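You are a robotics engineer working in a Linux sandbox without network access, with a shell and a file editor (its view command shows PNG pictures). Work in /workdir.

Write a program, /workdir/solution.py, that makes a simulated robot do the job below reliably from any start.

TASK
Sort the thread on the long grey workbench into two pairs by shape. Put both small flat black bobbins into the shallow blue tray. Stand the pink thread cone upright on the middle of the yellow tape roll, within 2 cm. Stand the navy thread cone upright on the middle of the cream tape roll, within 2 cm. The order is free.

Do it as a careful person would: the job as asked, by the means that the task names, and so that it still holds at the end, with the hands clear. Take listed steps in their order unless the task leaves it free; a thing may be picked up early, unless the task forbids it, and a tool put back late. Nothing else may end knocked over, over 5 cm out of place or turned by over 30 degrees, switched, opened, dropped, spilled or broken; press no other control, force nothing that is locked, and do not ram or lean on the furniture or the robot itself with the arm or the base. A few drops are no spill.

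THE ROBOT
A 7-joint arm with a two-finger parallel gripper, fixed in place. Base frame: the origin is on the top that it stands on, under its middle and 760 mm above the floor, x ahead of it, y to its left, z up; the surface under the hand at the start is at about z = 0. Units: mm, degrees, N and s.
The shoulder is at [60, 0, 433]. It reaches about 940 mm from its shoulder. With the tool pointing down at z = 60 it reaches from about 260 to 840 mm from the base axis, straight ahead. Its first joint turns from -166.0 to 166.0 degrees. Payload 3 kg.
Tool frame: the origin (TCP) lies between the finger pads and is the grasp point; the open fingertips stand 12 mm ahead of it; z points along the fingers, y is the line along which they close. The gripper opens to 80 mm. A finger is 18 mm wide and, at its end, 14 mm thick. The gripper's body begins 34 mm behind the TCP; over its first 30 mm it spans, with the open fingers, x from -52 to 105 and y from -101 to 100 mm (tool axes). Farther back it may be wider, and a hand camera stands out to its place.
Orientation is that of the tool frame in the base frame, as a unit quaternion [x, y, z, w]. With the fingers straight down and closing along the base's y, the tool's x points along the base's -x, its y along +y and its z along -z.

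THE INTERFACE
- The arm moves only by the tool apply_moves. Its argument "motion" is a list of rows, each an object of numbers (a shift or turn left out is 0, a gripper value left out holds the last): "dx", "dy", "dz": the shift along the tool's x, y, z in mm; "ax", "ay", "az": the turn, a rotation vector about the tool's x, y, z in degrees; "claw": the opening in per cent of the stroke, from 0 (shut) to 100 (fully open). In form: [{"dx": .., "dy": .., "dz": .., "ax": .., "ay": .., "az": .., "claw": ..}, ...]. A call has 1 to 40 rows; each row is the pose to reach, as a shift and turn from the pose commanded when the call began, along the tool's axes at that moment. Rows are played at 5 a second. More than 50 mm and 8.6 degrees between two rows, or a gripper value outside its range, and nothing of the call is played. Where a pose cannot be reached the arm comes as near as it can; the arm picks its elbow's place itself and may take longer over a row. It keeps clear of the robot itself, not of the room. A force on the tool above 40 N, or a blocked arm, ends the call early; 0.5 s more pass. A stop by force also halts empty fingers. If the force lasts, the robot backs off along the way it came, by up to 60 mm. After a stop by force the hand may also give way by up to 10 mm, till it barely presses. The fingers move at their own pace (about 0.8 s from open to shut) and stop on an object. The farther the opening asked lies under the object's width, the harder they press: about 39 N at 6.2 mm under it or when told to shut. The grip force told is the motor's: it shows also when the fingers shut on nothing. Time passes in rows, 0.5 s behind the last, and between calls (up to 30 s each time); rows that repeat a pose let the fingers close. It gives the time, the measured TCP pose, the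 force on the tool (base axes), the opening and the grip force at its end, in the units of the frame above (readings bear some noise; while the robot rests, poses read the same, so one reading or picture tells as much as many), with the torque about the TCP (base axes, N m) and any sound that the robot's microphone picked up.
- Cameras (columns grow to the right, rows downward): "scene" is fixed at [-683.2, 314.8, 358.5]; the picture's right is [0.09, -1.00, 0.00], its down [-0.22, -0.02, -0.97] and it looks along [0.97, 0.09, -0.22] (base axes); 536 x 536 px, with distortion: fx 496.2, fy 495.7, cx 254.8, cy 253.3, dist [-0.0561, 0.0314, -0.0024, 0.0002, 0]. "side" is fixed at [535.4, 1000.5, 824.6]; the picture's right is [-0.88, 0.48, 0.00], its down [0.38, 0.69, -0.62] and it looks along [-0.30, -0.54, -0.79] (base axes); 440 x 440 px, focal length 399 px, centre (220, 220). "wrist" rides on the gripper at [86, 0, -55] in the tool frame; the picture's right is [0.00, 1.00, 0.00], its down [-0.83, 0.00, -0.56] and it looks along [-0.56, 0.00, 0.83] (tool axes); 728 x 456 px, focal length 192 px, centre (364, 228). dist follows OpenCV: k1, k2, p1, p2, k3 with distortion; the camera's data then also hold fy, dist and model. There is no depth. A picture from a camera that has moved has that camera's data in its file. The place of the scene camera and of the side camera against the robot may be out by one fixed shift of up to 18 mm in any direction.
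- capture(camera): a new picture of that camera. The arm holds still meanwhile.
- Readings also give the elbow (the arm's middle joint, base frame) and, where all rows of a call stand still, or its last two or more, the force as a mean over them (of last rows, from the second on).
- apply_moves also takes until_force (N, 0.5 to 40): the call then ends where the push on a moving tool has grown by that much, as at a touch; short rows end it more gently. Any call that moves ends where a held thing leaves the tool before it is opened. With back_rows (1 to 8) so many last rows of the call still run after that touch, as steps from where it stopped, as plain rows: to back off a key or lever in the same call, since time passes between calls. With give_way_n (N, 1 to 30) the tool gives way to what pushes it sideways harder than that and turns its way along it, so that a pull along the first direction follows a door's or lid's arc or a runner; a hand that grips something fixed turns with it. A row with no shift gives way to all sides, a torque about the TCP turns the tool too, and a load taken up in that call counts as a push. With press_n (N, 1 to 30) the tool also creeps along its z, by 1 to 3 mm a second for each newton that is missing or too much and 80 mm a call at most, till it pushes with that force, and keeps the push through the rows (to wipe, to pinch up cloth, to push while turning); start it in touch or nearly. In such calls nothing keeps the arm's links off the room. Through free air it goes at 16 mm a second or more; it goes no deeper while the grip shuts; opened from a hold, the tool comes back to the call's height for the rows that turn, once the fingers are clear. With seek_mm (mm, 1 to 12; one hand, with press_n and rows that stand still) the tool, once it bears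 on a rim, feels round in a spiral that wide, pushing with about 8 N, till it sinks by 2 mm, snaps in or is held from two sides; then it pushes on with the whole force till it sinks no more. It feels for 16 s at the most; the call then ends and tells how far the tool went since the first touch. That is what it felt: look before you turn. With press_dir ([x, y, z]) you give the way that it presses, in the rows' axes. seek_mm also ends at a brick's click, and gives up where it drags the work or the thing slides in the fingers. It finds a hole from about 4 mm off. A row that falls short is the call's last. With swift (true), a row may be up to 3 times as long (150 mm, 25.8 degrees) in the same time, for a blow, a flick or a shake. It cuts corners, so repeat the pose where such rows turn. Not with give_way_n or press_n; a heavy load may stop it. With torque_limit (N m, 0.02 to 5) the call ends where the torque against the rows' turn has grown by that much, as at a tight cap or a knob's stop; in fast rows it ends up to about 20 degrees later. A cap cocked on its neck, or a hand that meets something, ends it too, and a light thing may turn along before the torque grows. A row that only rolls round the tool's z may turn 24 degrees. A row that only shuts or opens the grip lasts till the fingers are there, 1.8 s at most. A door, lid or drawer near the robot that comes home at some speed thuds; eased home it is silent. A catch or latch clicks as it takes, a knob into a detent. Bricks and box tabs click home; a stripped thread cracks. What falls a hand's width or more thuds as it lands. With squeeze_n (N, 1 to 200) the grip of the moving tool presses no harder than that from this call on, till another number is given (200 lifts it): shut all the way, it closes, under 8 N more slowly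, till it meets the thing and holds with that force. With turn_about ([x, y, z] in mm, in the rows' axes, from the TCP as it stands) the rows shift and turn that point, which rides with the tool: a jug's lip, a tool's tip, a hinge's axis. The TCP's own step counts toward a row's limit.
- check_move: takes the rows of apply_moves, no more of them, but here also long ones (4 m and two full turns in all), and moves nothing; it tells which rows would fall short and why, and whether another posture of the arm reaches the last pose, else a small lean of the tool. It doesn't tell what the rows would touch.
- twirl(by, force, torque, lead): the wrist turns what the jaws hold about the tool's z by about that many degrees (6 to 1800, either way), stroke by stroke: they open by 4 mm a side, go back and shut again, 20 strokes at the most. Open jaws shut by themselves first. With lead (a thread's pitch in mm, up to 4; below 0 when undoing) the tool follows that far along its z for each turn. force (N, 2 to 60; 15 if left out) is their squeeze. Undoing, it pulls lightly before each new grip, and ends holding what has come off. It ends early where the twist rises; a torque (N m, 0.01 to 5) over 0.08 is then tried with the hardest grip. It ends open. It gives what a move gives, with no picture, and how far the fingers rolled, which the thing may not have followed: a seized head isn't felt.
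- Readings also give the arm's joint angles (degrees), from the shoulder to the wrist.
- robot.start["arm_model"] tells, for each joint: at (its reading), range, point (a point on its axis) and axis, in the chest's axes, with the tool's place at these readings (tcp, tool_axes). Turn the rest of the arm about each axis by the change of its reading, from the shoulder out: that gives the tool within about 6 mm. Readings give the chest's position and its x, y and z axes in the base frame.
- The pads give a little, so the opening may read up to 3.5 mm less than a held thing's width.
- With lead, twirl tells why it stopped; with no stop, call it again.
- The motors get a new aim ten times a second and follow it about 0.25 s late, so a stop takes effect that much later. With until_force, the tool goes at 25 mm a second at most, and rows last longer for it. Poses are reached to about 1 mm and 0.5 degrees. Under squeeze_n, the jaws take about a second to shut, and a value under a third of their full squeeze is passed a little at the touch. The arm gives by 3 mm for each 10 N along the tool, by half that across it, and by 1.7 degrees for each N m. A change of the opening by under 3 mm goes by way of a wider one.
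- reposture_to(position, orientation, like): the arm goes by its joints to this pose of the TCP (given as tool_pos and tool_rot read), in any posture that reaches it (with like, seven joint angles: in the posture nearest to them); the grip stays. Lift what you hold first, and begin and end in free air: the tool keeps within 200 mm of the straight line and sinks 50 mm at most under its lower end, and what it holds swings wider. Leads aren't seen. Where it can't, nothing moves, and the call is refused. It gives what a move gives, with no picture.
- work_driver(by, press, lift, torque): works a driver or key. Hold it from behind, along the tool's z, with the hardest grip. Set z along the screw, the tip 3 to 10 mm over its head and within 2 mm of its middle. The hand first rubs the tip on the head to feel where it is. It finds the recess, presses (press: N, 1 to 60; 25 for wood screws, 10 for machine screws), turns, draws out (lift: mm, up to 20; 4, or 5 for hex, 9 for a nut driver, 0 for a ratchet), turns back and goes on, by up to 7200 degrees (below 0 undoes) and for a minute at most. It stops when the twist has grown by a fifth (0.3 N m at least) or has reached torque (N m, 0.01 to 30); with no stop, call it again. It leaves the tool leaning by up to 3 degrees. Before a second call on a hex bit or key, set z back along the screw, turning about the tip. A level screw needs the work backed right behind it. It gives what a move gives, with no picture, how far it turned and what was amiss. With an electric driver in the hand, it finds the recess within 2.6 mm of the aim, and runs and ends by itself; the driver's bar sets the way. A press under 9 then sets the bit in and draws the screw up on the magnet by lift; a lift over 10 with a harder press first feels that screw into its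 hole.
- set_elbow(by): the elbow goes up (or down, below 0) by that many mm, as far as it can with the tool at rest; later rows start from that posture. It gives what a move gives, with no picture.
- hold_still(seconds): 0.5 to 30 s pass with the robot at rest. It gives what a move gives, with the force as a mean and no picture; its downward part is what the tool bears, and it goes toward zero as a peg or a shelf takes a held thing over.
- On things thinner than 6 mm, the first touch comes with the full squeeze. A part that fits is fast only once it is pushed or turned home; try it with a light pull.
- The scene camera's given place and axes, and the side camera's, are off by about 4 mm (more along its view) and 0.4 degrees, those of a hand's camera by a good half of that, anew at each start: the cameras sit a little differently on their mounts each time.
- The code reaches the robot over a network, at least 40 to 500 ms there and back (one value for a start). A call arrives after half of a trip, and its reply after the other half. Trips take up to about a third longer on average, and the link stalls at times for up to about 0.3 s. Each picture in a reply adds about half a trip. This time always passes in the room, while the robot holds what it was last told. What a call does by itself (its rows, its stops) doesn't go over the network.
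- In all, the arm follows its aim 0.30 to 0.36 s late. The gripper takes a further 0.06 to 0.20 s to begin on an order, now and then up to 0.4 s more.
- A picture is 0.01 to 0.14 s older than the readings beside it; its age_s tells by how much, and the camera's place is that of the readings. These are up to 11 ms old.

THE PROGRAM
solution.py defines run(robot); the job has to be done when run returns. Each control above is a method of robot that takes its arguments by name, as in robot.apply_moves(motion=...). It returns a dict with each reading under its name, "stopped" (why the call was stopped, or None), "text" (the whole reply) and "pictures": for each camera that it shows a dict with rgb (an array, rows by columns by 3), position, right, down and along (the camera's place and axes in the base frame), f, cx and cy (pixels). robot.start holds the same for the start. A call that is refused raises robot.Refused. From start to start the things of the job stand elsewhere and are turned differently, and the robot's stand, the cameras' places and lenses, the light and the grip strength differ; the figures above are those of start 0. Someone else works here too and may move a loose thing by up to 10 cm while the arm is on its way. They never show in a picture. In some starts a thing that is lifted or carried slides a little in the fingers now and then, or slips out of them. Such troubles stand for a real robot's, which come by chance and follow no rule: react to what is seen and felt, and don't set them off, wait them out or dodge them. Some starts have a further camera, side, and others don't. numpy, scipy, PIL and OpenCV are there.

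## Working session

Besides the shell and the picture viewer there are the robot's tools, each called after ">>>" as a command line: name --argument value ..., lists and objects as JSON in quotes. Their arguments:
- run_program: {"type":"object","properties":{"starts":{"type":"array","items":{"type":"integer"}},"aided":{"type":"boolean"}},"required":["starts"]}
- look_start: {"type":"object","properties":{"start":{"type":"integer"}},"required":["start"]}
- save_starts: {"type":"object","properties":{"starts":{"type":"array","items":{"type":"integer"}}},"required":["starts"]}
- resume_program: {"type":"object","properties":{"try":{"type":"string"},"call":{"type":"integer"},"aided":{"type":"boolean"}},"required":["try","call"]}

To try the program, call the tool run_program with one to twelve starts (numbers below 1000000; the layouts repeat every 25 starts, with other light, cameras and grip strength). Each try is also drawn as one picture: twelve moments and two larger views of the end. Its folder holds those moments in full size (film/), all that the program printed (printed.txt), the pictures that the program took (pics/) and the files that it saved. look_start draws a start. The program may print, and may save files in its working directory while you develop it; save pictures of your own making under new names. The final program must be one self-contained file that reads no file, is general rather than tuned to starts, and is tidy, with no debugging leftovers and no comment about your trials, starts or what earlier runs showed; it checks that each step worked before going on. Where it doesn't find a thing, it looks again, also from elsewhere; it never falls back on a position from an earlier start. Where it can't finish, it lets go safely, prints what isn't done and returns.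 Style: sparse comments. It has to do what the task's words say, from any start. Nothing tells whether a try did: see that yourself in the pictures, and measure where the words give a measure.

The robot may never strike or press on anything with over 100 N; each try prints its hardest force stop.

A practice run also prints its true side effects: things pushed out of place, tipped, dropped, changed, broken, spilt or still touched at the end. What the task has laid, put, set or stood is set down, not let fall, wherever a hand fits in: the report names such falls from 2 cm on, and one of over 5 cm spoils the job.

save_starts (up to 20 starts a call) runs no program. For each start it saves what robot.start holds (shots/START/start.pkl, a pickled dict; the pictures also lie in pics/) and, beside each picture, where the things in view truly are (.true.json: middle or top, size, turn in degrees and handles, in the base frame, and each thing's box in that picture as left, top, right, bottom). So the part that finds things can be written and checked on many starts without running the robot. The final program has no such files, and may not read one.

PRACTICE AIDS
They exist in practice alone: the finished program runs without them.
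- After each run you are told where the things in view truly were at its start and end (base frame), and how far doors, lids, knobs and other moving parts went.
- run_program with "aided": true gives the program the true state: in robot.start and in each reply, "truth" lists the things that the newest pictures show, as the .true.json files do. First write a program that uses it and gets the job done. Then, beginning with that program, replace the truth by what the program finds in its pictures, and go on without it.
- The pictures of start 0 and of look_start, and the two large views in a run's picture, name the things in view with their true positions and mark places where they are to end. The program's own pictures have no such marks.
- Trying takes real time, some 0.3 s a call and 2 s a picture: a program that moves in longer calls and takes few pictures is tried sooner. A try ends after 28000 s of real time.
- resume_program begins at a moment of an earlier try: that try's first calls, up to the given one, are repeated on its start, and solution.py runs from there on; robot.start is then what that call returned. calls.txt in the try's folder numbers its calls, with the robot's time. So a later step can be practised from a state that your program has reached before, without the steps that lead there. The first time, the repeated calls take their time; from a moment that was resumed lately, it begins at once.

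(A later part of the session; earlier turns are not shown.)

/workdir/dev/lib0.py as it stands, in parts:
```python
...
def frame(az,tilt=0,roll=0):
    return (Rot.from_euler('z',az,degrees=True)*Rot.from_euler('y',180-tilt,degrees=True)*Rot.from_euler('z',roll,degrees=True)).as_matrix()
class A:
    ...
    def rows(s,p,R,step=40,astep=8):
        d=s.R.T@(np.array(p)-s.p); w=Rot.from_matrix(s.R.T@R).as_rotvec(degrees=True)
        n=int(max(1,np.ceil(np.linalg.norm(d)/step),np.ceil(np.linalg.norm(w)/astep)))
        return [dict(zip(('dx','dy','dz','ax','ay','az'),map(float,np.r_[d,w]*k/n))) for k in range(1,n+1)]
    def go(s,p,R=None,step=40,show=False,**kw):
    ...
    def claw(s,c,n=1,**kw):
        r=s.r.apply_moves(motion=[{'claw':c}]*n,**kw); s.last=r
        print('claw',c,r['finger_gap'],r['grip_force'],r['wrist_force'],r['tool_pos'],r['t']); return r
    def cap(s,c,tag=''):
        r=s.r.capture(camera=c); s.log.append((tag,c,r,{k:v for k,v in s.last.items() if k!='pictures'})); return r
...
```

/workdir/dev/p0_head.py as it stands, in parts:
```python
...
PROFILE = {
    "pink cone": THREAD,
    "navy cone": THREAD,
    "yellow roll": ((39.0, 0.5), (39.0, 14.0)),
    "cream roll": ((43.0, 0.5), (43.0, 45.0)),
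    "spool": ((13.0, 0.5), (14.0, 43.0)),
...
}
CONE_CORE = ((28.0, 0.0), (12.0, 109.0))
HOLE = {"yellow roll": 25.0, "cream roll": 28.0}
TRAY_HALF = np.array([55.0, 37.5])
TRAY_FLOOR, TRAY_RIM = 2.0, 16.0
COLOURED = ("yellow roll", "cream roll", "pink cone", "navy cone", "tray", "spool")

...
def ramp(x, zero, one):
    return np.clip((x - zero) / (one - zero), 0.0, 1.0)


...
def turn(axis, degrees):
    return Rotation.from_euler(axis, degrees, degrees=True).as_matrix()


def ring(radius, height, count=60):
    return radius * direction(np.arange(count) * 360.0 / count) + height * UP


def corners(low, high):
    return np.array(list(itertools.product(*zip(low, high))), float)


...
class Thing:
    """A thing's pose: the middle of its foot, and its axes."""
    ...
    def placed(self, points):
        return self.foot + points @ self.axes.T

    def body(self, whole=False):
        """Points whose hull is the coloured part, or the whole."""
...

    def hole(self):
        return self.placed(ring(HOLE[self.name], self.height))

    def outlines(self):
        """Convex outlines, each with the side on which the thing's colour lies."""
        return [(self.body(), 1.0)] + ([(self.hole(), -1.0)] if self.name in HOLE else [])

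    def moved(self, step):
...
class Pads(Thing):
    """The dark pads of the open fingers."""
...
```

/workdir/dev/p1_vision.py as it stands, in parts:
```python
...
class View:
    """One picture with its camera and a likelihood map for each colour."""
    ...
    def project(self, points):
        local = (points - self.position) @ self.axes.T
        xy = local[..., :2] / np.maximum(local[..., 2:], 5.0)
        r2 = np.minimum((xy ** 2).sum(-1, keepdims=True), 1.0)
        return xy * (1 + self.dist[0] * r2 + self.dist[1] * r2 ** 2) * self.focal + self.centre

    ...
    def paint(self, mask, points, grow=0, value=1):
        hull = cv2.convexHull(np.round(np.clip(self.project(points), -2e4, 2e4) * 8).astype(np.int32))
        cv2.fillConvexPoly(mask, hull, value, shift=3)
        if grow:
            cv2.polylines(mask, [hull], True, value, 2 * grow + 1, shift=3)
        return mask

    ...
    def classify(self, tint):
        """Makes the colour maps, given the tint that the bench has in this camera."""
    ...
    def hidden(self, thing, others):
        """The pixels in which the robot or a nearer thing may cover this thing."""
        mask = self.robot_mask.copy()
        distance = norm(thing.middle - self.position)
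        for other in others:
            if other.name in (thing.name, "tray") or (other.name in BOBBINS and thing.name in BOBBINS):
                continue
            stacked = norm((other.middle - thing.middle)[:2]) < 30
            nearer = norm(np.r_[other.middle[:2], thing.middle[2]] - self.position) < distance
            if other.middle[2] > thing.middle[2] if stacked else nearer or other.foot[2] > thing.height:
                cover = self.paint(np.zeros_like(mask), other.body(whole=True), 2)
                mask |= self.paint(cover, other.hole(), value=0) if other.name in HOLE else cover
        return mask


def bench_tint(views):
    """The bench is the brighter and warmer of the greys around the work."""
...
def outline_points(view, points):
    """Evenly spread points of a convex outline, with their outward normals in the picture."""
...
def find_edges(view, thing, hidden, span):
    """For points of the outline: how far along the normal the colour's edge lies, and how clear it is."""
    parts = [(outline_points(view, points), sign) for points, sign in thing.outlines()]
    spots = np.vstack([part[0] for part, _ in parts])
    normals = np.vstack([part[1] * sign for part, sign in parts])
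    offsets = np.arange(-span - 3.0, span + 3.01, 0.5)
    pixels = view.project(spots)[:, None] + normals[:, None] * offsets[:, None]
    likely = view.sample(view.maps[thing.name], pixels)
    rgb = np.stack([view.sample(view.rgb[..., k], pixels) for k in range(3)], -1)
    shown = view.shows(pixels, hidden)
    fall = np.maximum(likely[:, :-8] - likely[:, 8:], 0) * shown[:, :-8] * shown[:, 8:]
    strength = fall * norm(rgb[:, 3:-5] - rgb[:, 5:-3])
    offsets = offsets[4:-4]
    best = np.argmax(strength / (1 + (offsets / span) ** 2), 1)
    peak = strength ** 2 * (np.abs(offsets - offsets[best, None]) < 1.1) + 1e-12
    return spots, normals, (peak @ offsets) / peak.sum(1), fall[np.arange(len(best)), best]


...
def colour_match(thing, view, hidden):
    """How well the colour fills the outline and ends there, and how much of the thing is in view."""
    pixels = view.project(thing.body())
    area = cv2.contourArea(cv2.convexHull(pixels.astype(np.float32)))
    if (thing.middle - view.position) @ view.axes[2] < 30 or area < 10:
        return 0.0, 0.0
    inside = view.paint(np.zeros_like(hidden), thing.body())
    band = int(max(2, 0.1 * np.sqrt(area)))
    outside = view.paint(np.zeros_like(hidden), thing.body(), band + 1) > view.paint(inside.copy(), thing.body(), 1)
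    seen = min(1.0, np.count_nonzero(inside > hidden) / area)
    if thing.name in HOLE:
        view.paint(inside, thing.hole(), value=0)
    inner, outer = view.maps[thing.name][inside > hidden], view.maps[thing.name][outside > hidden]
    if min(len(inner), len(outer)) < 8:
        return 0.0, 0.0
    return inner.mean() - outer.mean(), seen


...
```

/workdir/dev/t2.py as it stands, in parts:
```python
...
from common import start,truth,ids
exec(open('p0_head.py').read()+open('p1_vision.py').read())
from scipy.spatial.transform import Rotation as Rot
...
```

View /workdir/pics/z.png

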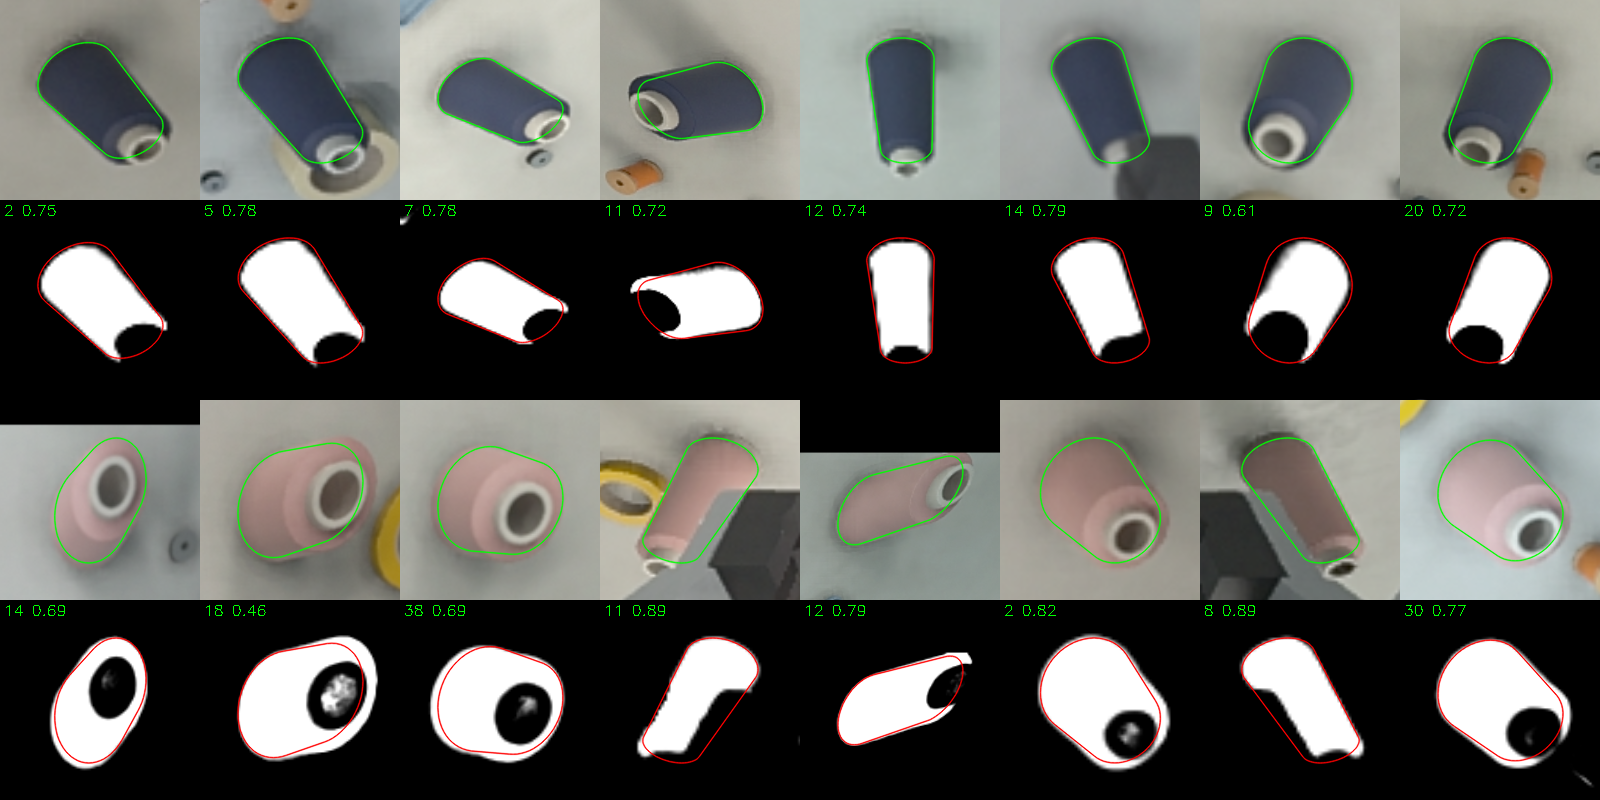

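```bash
cd /workdir/dev; python3 - <<'E'
s=open('p0_head.py').read()
s=s.replace('''    def hole(self):
        return self.placed(ring(HOLE[self.name], self.height))

    def outlines(self):
        """Convex outlines, each with the side on which the thing's colour lies."""
        return [(self.body(), 1.0)] + ([(self.hole(), -1.0)] if self.name in HOLE else [])
''','''    def outlines(self, eye):
        """Convex outlines as seen from the eye, each with the side on which the thing's colour lies."""
        outlines = [(self.body(), 1.0)]
        if self.name in HOLE:
            outlines.append((self.placed(ring(HOLE[self.name], self.height)), -1.0))
        elif self.is_cone and (eye - self.foot) @ self.axis > self.height:
            outlines.append((self.placed(np.vstack([ring(*r) for r in CONE_CORE[1:]])), -1.0))
        return outlines
''').replace("CONE_CORE = ((28.0, 0.0), (12.0, 109.0))","CONE_CORE = ((28.0, 0.0), (12.5, 99.0), (12.0, 109.0))").replace('''    def outlines(self):
        return [(self.placed(corners((-8.7, 40.0 * side, -5.5), (8.7, 49.0 * side, 12.0))), 1.0) for side in (1, -1)]
''','''    def outlines(self, eye):
        return [(self.placed(corners(*PAD) * [1, side, 1]), 1.0) for side in (1, -1)]
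''').replace('COLOURED =','PAD = ((-8.7, 40.0, -5.5), (8.7, 49.0, 12.0))\nCOLOURED =')
open('p0_head.py','w').write(s)
s=open('p1_vision.py').read()
s=s.replace("thing.outlines()]","thing.outlines(view.position)]").replace('''    if thing.name in HOLE:
        view.paint(inside, thing.hole(), value=0)
''','''    for hole, _ in thing.outlines(view.position)[1:]:
        view.paint(inside, hole, value=0)
''').replace("mask |= self.paint(cover, other.hole(), value=0) if other.name in HOLE else cover","""if other.name in HOLE:
                    self.paint(cover, other.outlines(self.position)[1][0], value=0)
                mask |= cover""")
open('p1_vision.py','w').write(s)
E
cat > t3.py <<'E'
import sys,time,pickle
exec(open('p0_head.py').read()+open('p1_vision.py').read())
from scipy.spatial.transform import Rotation as Rot
from scipy.optimize import least_squares
np.set_printoptions(precision=2,suppress=True,linewidth=170)
NM={'pink thread cone':'pink cone','navy thread cone':'navy cone','yellow tape roll':'yellow roll','masking tape roll':'cream roll','bobbin tray':'tray','thread spool':'spool'}
L=pickle.load(open('../runs/003_start4/log.pkl','rb'))[:15]+pickle.load(open('../runs/004_start4/log.pkl','rb'))[:2]
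def setdims(d):
    global CONE_CORE,TRAY_HALF
    PROFILE['pink cone']=PROFILE['navy cone']=((28,9),(d[0],d[1]),(d[2],d[3]),(12.5,99))
    CONE_CORE=((28,0),(d[4],d[5]),(d[6],109.3)); HOLE['yellow roll']=d[7]; HOLE['cream roll']=d[8]
    PROFILE['yellow roll']=((d[9],.5),(d[9],14)); PROFILE['cream roll']=((d[10],.5),(d[10],45)); TRAY_HALF=np.array(d[11:13])
d=np.array([31,11,23,96,12.5,99,12,25,28,39,43,55,37.5]); cam=np.zeros(6)
V=[]
for t,c,r,l in L:
    R=Rot.from_quat(l['tool_rot']).as_matrix(); v=View(r['pictures'][c],(np.array(l['tool_pos']),R,l['finger_gap'])); v.p0=v.position; v.a0=v.axes
    T={NM[x['name']]:Thing(NM[x['name']],np.r_[x.get('centre',x.get('top'))[:2],0],turn('z',x['yaw'])) for x in r['truth'] if x['name'] in NM}
    V.append((v,T,R))
    if len(V)<4: print((v.position-l['tool_pos'])@R,(v.axes@R).ravel()*100)
tint=bench_tint([v for v,_,_ in V]); print(tint)
for v,_,_ in V: v.classify(tint)
def setcam(c):
    for v,T,R in V: v.position=v.p0+R@c[:3]; v.axes=v.a0@Rot.from_rotvec(R@c[3:],degrees=True).as_matrix().T
for it in range(3):
    setdims(d); setcam(cam); E=[]
    for v,T,R in V:
        for n,t in T.items():
            h=v.hidden(t,T.values())
            if n=='spool' or colour_match(t,v,h)[1]<.4: continue
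            k=len(outline_points(v,t.body())[0])
            s,nr,m,w=find_edges(v,t,h,[8,3,2][it]); px=v.project(s)+nr*m[:,None]; idx=np.arange(len(s))
            E.append((v,t,[px[(w>.6)&(idx<k)],px[(w>.6)&(idx>=k)]]))
    def res(x):
        setdims(x[6:]); setcam(x[:6]); o=[]
        for v,t,P in E:
            for (pts,sg),p in zip(t.outlines(v.position),P):
                h=cv2.convexHull(v.project(pts).astype(np.float32)); o+=[cv2.pointPolygonTest(h,(float(a),float(b)),True) for a,b in p]
        return np.array(o)
    def jac(x):
        r=res(x); return np.array([(res(x+e*.05)-r)/.05 for e in np.eye(len(x))]).T
    s=least_squares(res,np.r_[cam,d],jac,loss='cauchy',f_scale=.5,max_nfev=15); cam,d=s.x[:6],s.x[6:]
    print(cam,d,np.median(abs(s.fun)),len(s.fun))
setcam(cam)
v,T,R=V[2]; tcp=v.hand[0]
im=cv2.resize((255*(v.rgb[265:345,245:485,::-1]/255)**.6).astype(np.uint8),None,fx=6,fy=6,interpolation=cv2.INTER_CUBIC)
for pts,_ in Pads('pads',tcp,R).outlines(0):
    h=cv2.convexHull((((v.project(pts)-[245,265]+.5)*6-.5)*8).astype(np.int32)); cv2.polylines(im,[h],True,(0,255,0),1,cv2.LINE_AA,3)
cv2.imwrite('../pics/z.png',im)
E
python3 t3.py
```

```text
[ 85.07   0.29 -54.85] [  0.03 100.    -0.11 -82.8   -0.03 -56.08 -56.08   0.12  82.8 ]
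[ 84.96   0.26 -54.24] [ -0.13 100.    -0.09 -82.75  -0.15 -56.16 -56.17   0.02  82.74]
[ 85.34  -0.35 -54.04] [  0.06 100.     0.13 -82.67   0.13 -56.26 -56.26  -0.07  82.67]
[ 0.03 -0.06]
[ 2.01 -1.53 -2.09  0.01  0.05  0.2 ] [ 31.51  12.31  22.83 103.68  12.88 106.12  13.39  24.99  29.6   38.57  42.68  53.93  37.4 ] 0.33517403472390483 5636
[ 2.07 -1.54 -2.09  0.01  0.04  0.21] [ 31.55  12.45  22.84 103.71  12.96 106.27  13.36  25.01  29.57  38.55  42.66  53.87  37.33] 0.3181776060334284 5552
[ 2.07 -1.55 -2.1   0.01  0.04  0.21] [ 31.55  12.43  22.84 103.74  12.97 106.29  13.32  25.01  29.55  38.55  42.66  53.85  37.32] 0.29678641032046316 5517
```

View /workdir/pics/z.png

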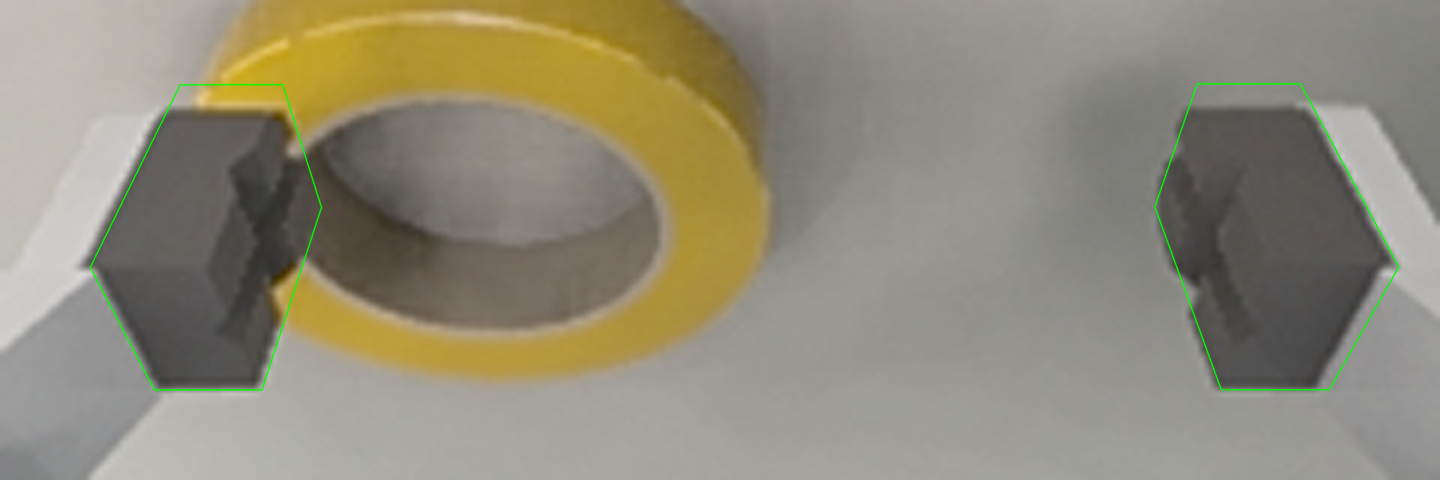

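```bash
cd /workdir/dev; python3 - <<'E'
s=open('t3.py').read()
s=s.replace("(d[6],109.3)","(d[6],d[13])").replace("[31,11,23,96,12.5,99,12,25,28,39,43,55,37.5]","[31,11,23,103,12.5,106,12,25,29,39,43,55,37.5,116]").replace("(12.5,99))","(12.5,106))")
s+='''
v.maps['pads']=ramp(v.colour[...,2]-np.median(v.colour[...,2]),-.7,-1.1)
P=[]
for v,T,R in V:
    v.maps['pads']=ramp(v.colour[...,2]-np.median(v.colour[:250,250:480,2]),-.7,-1.1)
    t=Pads('pads',v.hand[0],R); s,nr,m,w=find_edges(v,t,v.robot_mask*0,5); P.append((v,t,(v.project(s)+nr*m[:,None])[w>.7]))
def pad(x): return np.array([[sx*a,y,z] for sx in (1,-1) for a,y,z in [(x[0],x[1],x[2]),(x[0],x[1],x[3]),(x[0],x[4],x[2]),(x[0],x[4],x[3])]])
def res(x):
    o=[]
    for v,t,p in P:
        H=[cv2.convexHull(v.project(t.placed(pad(x)*[1,s,1])).astype(np.float32)) for s in (1,-1)]
        o+=[max(cv2.pointPolygonTest(h,(float(a),float(b)),True) for h in H) for a,b in p]
    return np.array(o)
s=least_squares(res,[8.7,40.5,-5.5,10,49],jac,loss='cauchy',f_scale=.5); print(s.x,np.median(abs(s.fun)))
'''
open('t3.py','w').write(s)
E
python3 t3.py | tail -2
```

```text
[ 2.09 -1.53 -2.1   0.01  0.04  0.21] [ 31.56  12.45  22.84 103.73  13.08 106.36  12.5   25.01  29.56  38.55  42.67  53.87  37.31 116.4 ] 0.2978612353028863 5551
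[ 8.89 39.76 -5.39  9.09 48.83] 0.6952051503928806
```

```bash
cd /workdir; cat dev/lib0.py - > solution.py <<'E'
def pos(r,n):
    t=[t for t in r['truth'] if n in t['name']][0]; return t['centre'],t['tilt'],t['foot_top_z']
def run(robot):
    import io,contextlib
    out=[]
    with contextlib.redirect_stdout(io.StringIO()): main(robot,lambda *a:out.append(' '.join(map(str,a))))
    open('out.txt','w').write('\n'.join(out))
def main(robot,P):
    a=A(robot)
    R=frame(0)
    a.go([450,-100,30],R); a.claw(0); r=a.go([450,-100,5],R,step=1,until_force=2); P('tip',r['tool_pos'],r['wrist_force'])
    a.go([450,-100,60],R); a.go([500,200,150],frame(100)); R=frame(200,-35); a.go([700,230,80],R); a.go([700,230,28],R); r=a.go([700,230,5],R,step=1,until_force=2); P('tip35',r['tool_pos'],r['wrist_force'],r['joint angles'])
    a.go([700,230,40],R)
    u=np.array([np.cos(np.radians(20)),np.sin(np.radians(20)),0])
    for rr in (820,835,840,843,846,850,856):
        P(rr,robot.check_move(motion=a.rows(u*rr+[60,0,25],R,step=200,astep=90))['text'])
    for rr in (820,835,842,848):
        r=a.go(u*rr+[60,0,25],R,step=15); P(rr,np.round(r['tool_pos']-(u*rr+[60,0,25]),1),r['joint angles'],r['stopped'])
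    for h in (220,180):
        r=a.go(u*835+[60,0,25],frame(h,-35),step=15); P(h,np.round(r['tool_pos']-(u*835+[60,0,25]),1),r['joint angles'],r['stopped'])
    a.go([600,200,250],frame(120)); a.claw(100); R=frame(-25)
    a.go([621,-257,200],R); c=pos(a.cap('wrist','above'),'pink')[0]
    c=pos(a.go([c[0],c[1],135],R),'pink')[0]; a.go([c[0],c[1],135],R)
    a.go([c[0],c[1],88],R,step=15); r=a.go([c[0],c[1],65],R,step=1,until_force=2); P('palm',r['tool_pos'],r['wrist_force'])
    z=r['tool_pos'][2]+3; a.go([c[0],c[1],z],R); r=a.claw(0); P('gap',r['finger_gap'],r['tool_pos'])
    a.go([c[0],c[1],170],R,step=20); r=a.go([797,-190,160],R); m=pos(r,'mask')[0]
    for dx,dy in [(0,0),(1,0),(0,2),(-3,0),(0,-4),(4,4),(-8,0),(0,11),(0,0)]:
        r=a.go([m[0],m[1],z+66],R,step=15); c=pos(r,'pink')[0]; p=np.array([2*m[0]-c[0]+dx,2*m[1]-c[1]+dy,z+66]); r=a.go(p,R); b=pos(r,'pink')
        r=a.go(p-[0,0,32],R,step=2,until_force=3); t=pos(r,'pink'); f=r['wrist_force']
        a.claw(100); r=robot.hold_still(seconds=3); P((dx,dy),b,t,f,'->',pos(r,'pink'),pos(r,'mask')[0]); m=pos(r,'mask')[0]
        c=pos(r,'pink')[0]; a.go([c[0],c[1],z+46],R); a.claw(0); a.go([c[0],c[1],z+66],R,step=10)
    a.go([c[0],c[1],z+35],R,step=2,until_force=3); a.claw(100); a.go([c[0],c[1],220],R,step=15)
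E
```

```text
(no output)
```

>>> run_program --starts '[54]' --aided true

```text
start 54: the program crashed; ended at 205 s after 107 calls; force stops 0; side effects: cone pink tipped; picture: runs/005_start54/film.png
truly, at the start (base frame, mm): full bobbin middle [269.0, -147.0, 5.0], turned -86.0 degrees; bobbin tray top [555.0, -22.0, 2.0], turned 163.0 degrees; full bobbin middle [598.0, -100.0, 5.0], turned 16.0 degrees; pink thread cone middle [621.0, -257.0, 55.0], turned 132.0 degrees; yellow tape roll middle [358.0, 117.0, 7.0], turned -90.0 degrees; navy thread cone middle [899.0, -29.0, 55.0], turned -5.0 degrees; masking tape roll middle [797.0, -190.0, 23.0], turned -33.0 degrees; thread spool middle [550.0, -194.0, 22.0], turned 0.0 degrees
truly, at the end (base frame, mm): full bobbin middle [269.0, -147.0, 5.0], turned -86.0 degrees; bobbin tray top [555.0, -22.0, 2.0], turned 163.0 degrees; full bobbin middle [598.0, -100.0, 5.0], turned 16.0 degrees; pink thread cone middle [970.0, -226.0, 24.0], turned 77.0 degrees; yellow tape roll middle [358.0, 117.0, 7.0], turned -90.0 degrees; navy thread cone middle [899.0, -29.0, 55.0], turned -5.0 degrees; masking tape roll middle [798.0, -190.0, 23.0], turned -33.0 degrees; thread spool middle [550.0, -194.0, 22.0], turned 0.0 degrees; bobbin tray middle [555.0, -22.0, 8.0], turned 163.0 degrees
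Traceback (most recent call last):
  File "solution.py", line 32, in run
    with contextlib.redirect_stdout(io.StringIO()): main(robot,lambda *a:out.append(' '.join(map(str,a))))
                                                    ~~~~^^^^^^^^^^^^^^^^^^^^^^^^^^^^^^^^^^^^^^^^^^^^^^^^^^
  File "solution.py", line 58, in main
    a.go([c[0],c[1],z+35],R,step=2,until_force=3); a.claw(100); a.go([c[0],c[1],220],R,step=15)
    ~~~~^^^^^^^^^^^^^^^^^^^^^^^^^^^^^^^^^^^^^^^^^
  File "solution.py", line 14, in go
    r=s.r.apply_moves(motion=s.rows(p,R,step),**kw); s.last=r
Refused: the rows must be a list of 1 to 40 entries
```

```bash
cd /workdir; cat $(ls -d runs/* | tail -1)/out.txt
```

```text
cat: runs/005_start54/out.txt: No such file or directory
```

```bash
cd /workdir; python3 - <<'E'
s=open('solution.py').read()
s=s.replace("lambda *a:out.append(' '.join(map(str,a)))","lambda *a:open('out.txt','a').write(' '.join(map(str,a))+'\\n')").replace("    open('out.txt','w').write('\\n'.join(out))\n","")
s=s.replace("        c=pos(r,'pink')[0]; a.go([c[0],c[1],z+46]","        if pos(r,'pink')[1]>25: return\n        c=pos(r,'pink')[0]; a.go([c[0],c[1],z+46]")
open('solution.py','w').write(s)
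E
```

```text
(no output)
```

>>> run_program --starts '[54]' --aided true

```text
start 54: the program ran to its end; ended at 112 s after 63 calls; force stops 0; side effects: cone pink tipped; picture: runs/006_start54/film.png
truly, at the start (base frame, mm): full bobbin middle [269.0, -147.0, 5.0], turned -86.0 degrees; bobbin tray top [555.0, -22.0, 2.0], turned 163.0 degrees; full bobbin middle [598.0, -100.0, 5.0], turned 16.0 degrees; pink thread cone middle [621.0, -257.0, 55.0], turned 132.0 degrees; yellow tape roll middle [358.0, 117.0, 7.0], turned -90.0 degrees; navy thread cone middle [899.0, -29.0, 55.0], turned -5.0 degrees; masking tape roll middle [797.0, -190.0, 23.0], turned -33.0 degrees; thread spool middle [550.0, -194.0, 22.0], turned 0.0 degrees
truly, at the end (base frame, mm): full bobbin middle [269.0, -147.0, 5.0], turned -86.0 degrees; bobbin tray top [555.0, -22.0, 2.0], turned 163.0 degrees; full bobbin middle [598.0, -100.0, 5.0], turned 16.0 degrees; pink thread cone middle [959.0, -140.0, 24.0], turned 120.0 degrees; yellow tape roll middle [358.0, 117.0, 7.0], turned -90.0 degrees; navy thread cone middle [899.0, -29.0, 55.0], turned -5.0 degrees; masking tape roll middle [798.0, -190.0, 23.0], turned -33.0 degrees; thread spool middle [550.0, -194.0, 22.0], turned 0.0 degrees; bobbin tray middle [555.0, -22.0, 8.0], turned 163.0 degrees
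```

```bash
cd /workdir; cat $(ls -d runs/* | tail -1)/out.txt
```

```text
tip [450.2, -100.4, 12.3] [0.8, 0.6, 0.7]
tip35 [699.1, 229.4, 15.1] [-0.5, -1.1, 0.0] [3.7, 66.8, 11.3, 81.1, -133.4, 2.3, -62.0]
820 every row is in reach
835 every row is in reach
840 every row is in reach
843 every row is in reach
846 every row is in reach
850 would fall short: row 1 (row 1: joint 2 at its end (1 is at the shoulder); short by 4.0 mm and 0.0 degrees; another posture of the arm reaches the last pose)
856 would fall short: row 1 (row 1: joint 2 at its end (1 is at the shoulder); short by 9.0 mm and 0.0 degrees; no clear posture reaches the last pose from here)
820 [ 1.   0.9 -0.1] [2.2, 88.8, 27.0, 51.0, -64.9, 14.3, -145.3] None
835 [0.8 1.3 0. ] [3.9, 94.0, 31.2, 42.0, -60.9, 17.9, -153.1] None
842 [ 1.   1.2 -0.2] [5.8, 97.9, 33.9, 34.8, -58.0, 20.4, -158.6] None
848 [-0.2  1.1 -0.1] [12.7, 99.4, 21.3, 27.9, -33.5, 20.5, -169.1] None
220 [1.3 0.3 2. ] [1.5, 94.5, 36.2, 43.9, -35.4, 17.9, -198.3] None
180 [0.6 1.  0.5] [20.0, 88.4, -1.5, 43.7, -35.0, 18.0, -129.0] None
palm [620.6, -256.6, 74.9] [-0.3, 0.1, -0.3]
gap 45.2 [620.6, -256.7, 77.9]
(0, 0) ([797.0, -191.0, 122.0], 0, [68.0, 177.0]) ([797.0, -192.0, 99.0], 0, [44.0, 153.0]) [1.1, -0.2, 0.3] -> ([797.0, -192.0, 99.0], 0, [44.0, 154.0]) [797.0, -190.0, 23.0]
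(1, 0) ([798.0, -189.0, 119.0], 0, [64.0, 174.0]) ([798.0, -190.0, 99.0], 0, [44.0, 154.0]) [0.7, -1.0, 0.4] -> ([798.0, -190.0, 99.0], 0, [44.0, 153.0]) [798.0, -190.0, 23.0]
(0, 2) ([798.0, -188.0, 115.0], 0, [60.0, 170.0]) ([798.0, -189.0, 99.0], 0, [44.0, 153.0]) [0.4, 0.3, 0.0] -> ([798.0, -189.0, 99.0], 0, [44.0, 153.0]) [798.0, -189.0, 23.0]
(-3, 0) ([794.0, -188.0, 117.0], 0, [63.0, 172.0]) ([794.0, -189.0, 99.0], 0, [44.0, 154.0]) [1.3, -0.5, 0.3] -> ([959.0, -140.0, 24.0], 95, [-21.0, 69.0]) [798.0, -190.0, 23.0]
```

```bash
cd /workdir; cat dev/lib0.py - > solution.py <<'E'
def T(r,n): return [t for t in r['truth'] if n in t['name']][0]
def run(robot):
    import io,contextlib
    with contextlib.redirect_stdout(io.StringIO()): main(robot,lambda *a:open('out.txt','a').write(' '.join(map(str,a))+'\n'))
def main(robot,P):
    a=A(robot); r=robot.start; m=T(r,'mask')['centre']; b=np.degrees(np.arctan2(m[1],m[0]-60))
    R=frame(b); z=78
    for h in (220,135,135):
        c=T(r,'navy')['centre']; a.go([c[0],c[1],h],R); r=a.cap('wrist')
    a.go([c[0],c[1],z],R,step=15); a.claw(0); a.go([c[0],c[1],160],R,step=20); a.go([m[0],m[1],160],R,step=20); r=a.cap('wrist'); m=T(r,'mask')['centre']
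    for h,sg in ((0,1),(11,-1),(22,1),(33,-1)):
      R=frame(b+h); o=[]
      for d in (0,1.5,3,4.5,6,8,10,12,14,17):
        g=np.array(m[:2])+sg*d*R[:2,1]
        r=a.go([*g,z+62],R,step=15); t=T(r,'navy'); c=t['centre']; p=np.r_[2*g-c[:2],z+62-(t['foot_top_z'][0]-50)]; a.go(p,R)
        r=a.go(p-[0,0,12],R,step=2,until_force=3); t0=T(r,'navy')
        r=a.claw(76,14); t=T(r,'navy'); m=T(r,'mask')['centre']
        o.append('%.0f:%d(z%d)'%(np.hypot(t0['centre'][0]-m[0],t0['centre'][1]-m[1]),t['tilt'],t['centre'][2]))
        if t['tilt']>25: P(*o); return
        c=t0['centre']; a.go([c[0],c[1],z+45],R); a.claw(0); r=a.go([c[0],c[1],z+62],R,step=10)
      P('dir',round((np.degrees(np.arctan2(sg*R[1,1],sg*R[0,1]))-T(r,'mask')['yaw'])%360),*o)
    a.go([c[0],c[1],z+35],R,step=2,until_force=3); a.claw(100); a.go([c[0],c[1],220],R,step=15)
E
```

```text
(no output)
```

>>> run_program --starts '[9,20,8]' --aided true

```text
start 9: the program ran to its end; ended at 479 s after 294 calls; force stops 0; side effects: none; picture: runs/007_start9/film.png
truly, at the start (base frame, mm): full bobbin middle [600.0, 324.0, 5.0], turned -89.0 degrees; bobbin tray top [734.0, 185.0, 2.0], turned -135.0 degrees; full bobbin middle [520.0, 272.0, 5.0], turned 77.0 degrees; pink thread cone middle [551.0, 484.0, 55.0], turned -121.0 degrees; yellow tape roll middle [759.0, 427.0, 7.0], turned 139.0 degrees; navy thread cone middle [431.0, 203.0, 55.0], turned -161.0 degrees; masking tape roll middle [566.0, 153.0, 23.0], turned -109.0 degrees; thread spool middle [628.0, 291.0, 22.0], turned -135.0 degrees
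truly, at the end (base frame, mm): full bobbin middle [600.0, 324.0, 5.0], turned -89.0 degrees; bobbin tray top [734.0, 185.0, 2.0], turned -135.0 degrees; full bobbin middle [520.0, 272.0, 5.0], turned 77.0 degrees; pink thread cone middle [551.0, 484.0, 55.0], turned -121.0 degrees; yellow tape roll middle [759.0, 427.0, 7.0], turned 139.0 degrees; navy thread cone middle [586.0, 144.0, 99.0], turned -112.0 degrees; masking tape roll middle [574.0, 155.0, 23.0], turned -104.0 degrees; thread spool middle [628.0, 291.0, 22.0], turned -135.0 degrees; bobbin tray middle [734.0, 185.0, 8.0], turned -135.0 degrees

start 20: the program ran to its end; ended at 558 s after 294 calls; force stops 0; side effects: none; picture: runs/007_start20/film.png
truly, at the start (base frame, mm): full bobbin middle [548.0, 294.0, 5.0], turned 172.0 degrees; bobbin tray top [653.0, 125.0, 2.0], turned -135.0 degrees; full bobbin middle [305.0, 249.0, 5.0], turned -37.0 degrees; pink thread cone middle [554.0, 436.0, 55.0], turned 19.0 degrees; yellow tape roll middle [738.0, 352.0, 7.0], turned 75.0 degrees; navy thread cone middle [451.0, 229.0, 55.0], turned 26.0 degrees; masking tape roll middle [429.0, 8.0, 23.0], turned -106.0 degrees; thread spool middle [547.0, 231.0, 22.0], turned -135.0 degrees; bobbin tray middle [653.0, 125.0, 8.0], turned -135.0 degrees
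truly, at the end (base frame, mm): full bobbin middle [548.0, 294.0, 5.0], turned 172.0 degrees; bobbin tray top [653.0, 125.0, 2.0], turned -135.0 degrees; full bobbin middle [305.0, 249.0, 5.0], turned -37.0 degrees; pink thread cone middle [554.0, 436.0, 55.0], turned 19.0 degrees; yellow tape roll middle [738.0, 352.0, 7.0], turned 75.0 degrees; navy thread cone middle [439.0, -3.0, 99.0], turned 56.0 degrees; masking tape roll middle [431.0, 10.0, 23.0], turned -105.0 degrees; thread spool middle [547.0, 231.0, 22.0], turned -135.0 degrees; bobbin tray middle [653.0, 125.0, 8.0], turned -135.0 degrees

start 8: the program ran to its end; ended at 502 s after 294 calls; force stops 0; side effects: none; picture: runs/007_start8/film.png
truly, at the start (base frame, mm): full bobbin middle [580.0, 20.0, 5.0], turned 116.0 degrees; bobbin tray top [399.0, -54.0, 2.0], turned -139.0 degrees; full bobbin middle [280.0, 206.0, 5.0], turned -82.0 degrees; pink thread cone middle [785.0, 138.0, 55.0], turned 40.0 degrees; yellow tape roll middle [826.0, -85.0, 7.0], turned -6.0 degrees; navy thread cone middle [249.0, 296.0, 55.0], turned 91.0 degrees; masking tape roll middle [494.0, 82.0, 23.0], turned -63.0 degrees; bobbin tray middle [399.0, -54.0, 8.0], turned -139.0 degrees
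truly, at the end (base frame, mm): full bobbin middle [580.0, 20.0, 5.0], turned 116.0 degrees; bobbin tray top [399.0, -54.0, 2.0], turned -139.0 degrees; full bobbin middle [280.0, 206.0, 5.0], turned -82.0 degrees; pink thread cone middle [785.0, 138.0, 55.0], turned 40.0 degrees; yellow tape roll middle [826.0, -85.0, 7.0], turned -6.0 degrees; navy thread cone middle [514.0, 76.0, 99.0], turned 117.0 degrees; masking tape roll middle [502.0, 88.0, 23.0], turned -68.0 degrees; bobbin tray middle [399.0, -54.0, 8.0], turned -139.0 degrees; thread spool middle [500.0, 274.0, 22.0], turned 180.0 degrees
```

```bash
cd /workdir; tail runs/007*/out.txt
```

```text
==> runs/007_start20/out.txt <==
dir 196 2:1(z99) 1:0(z99) 4:1(z99) 4:7(z98) 5:6(z98) 7:7(z98) 7:7(z98) 12:4(z99) 12:4(z99) 16:4(z99)
dir 28 3:0(z99) 1:0(z99) 4:1(z99) 4:1(z99) 5:2(z99) 7:7(z98) 9:7(z99) 10:3(z99) 14:4(z99) 16:4(z99)
dir 217 1:0(z99) 1:0(z99) 3:0(z99) 3:1(z99) 8:7(z98) 6:2(z99) 8:8(z98) 9:8(z99) 13:4(z99) 16:4(z99)
dir 49 1:0(z99) 3:7(z99) 4:7(z98) 4:7(z99) 6:7(z99) 7:7(z99) 9:7(z99) 12:4(z99) 14:4(z99) 16:4(z99)

==> runs/007_start8/out.txt <==
dir 166 2:0(z99) 2:0(z99) 3:1(z99) 4:6(z99) 8:6(z98) 7:3(z99) 9:6(z99) 10:4(z99) 14:4(z99) 16:5(z99)
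dir 357 1:0(z99) 1:0(z99) 3:1(z99) 3:2(z99) 6:6(z99) 8:6(z99) 10:7(z99) 14:4(z99) 13:4(z99) 17:5(z99)
dir 189 2:0(z99) 0:0(z99) 4:6(z99) 4:6(z98) 5:7(z98) 8:3(z99) 10:3(z99) 11:3(z99) 14:4(z99) 17:5(z99)
dir 22 1:0(z99) 1:0(z99) 1:0(z99) 4:1(z99) 5:2(z99) 6:3(z99) 10:7(z99) 12:7(z99) 13:7(z99) 18:4(z99)

==> runs/007_start9/out.txt <==
dir 216 1:0(z99) 2:0(z99) 2:0(z99) 2:0(z99) 5:2(z99) 8:5(z99) 9:5(z99) 11:5(z99) 13:4(z99) 17:6(z99)
dir 46 1:0(z99) 1:0(z99) 4:6(z99) 3:2(z99) 5:5(z99) 8:4(z99) 8:3(z99) 10:3(z99) 11:5(z99) 17:5(z99)
dir 235 1:1(z99) 1:0(z99) 2:0(z99) 6:6(z99) 6:6(z99) 9:3(z99) 9:3(z99) 11:3(z99) 13:4(z99) 16:5(z99)
dir 64 1:2(z99) 2:0(z99) 1:0(z99) 5:1(z99) 5:2(z99) 8:7(z99) 7:7(z99) 12:7(z99) 13:4(z99) 17:4(z99)
```

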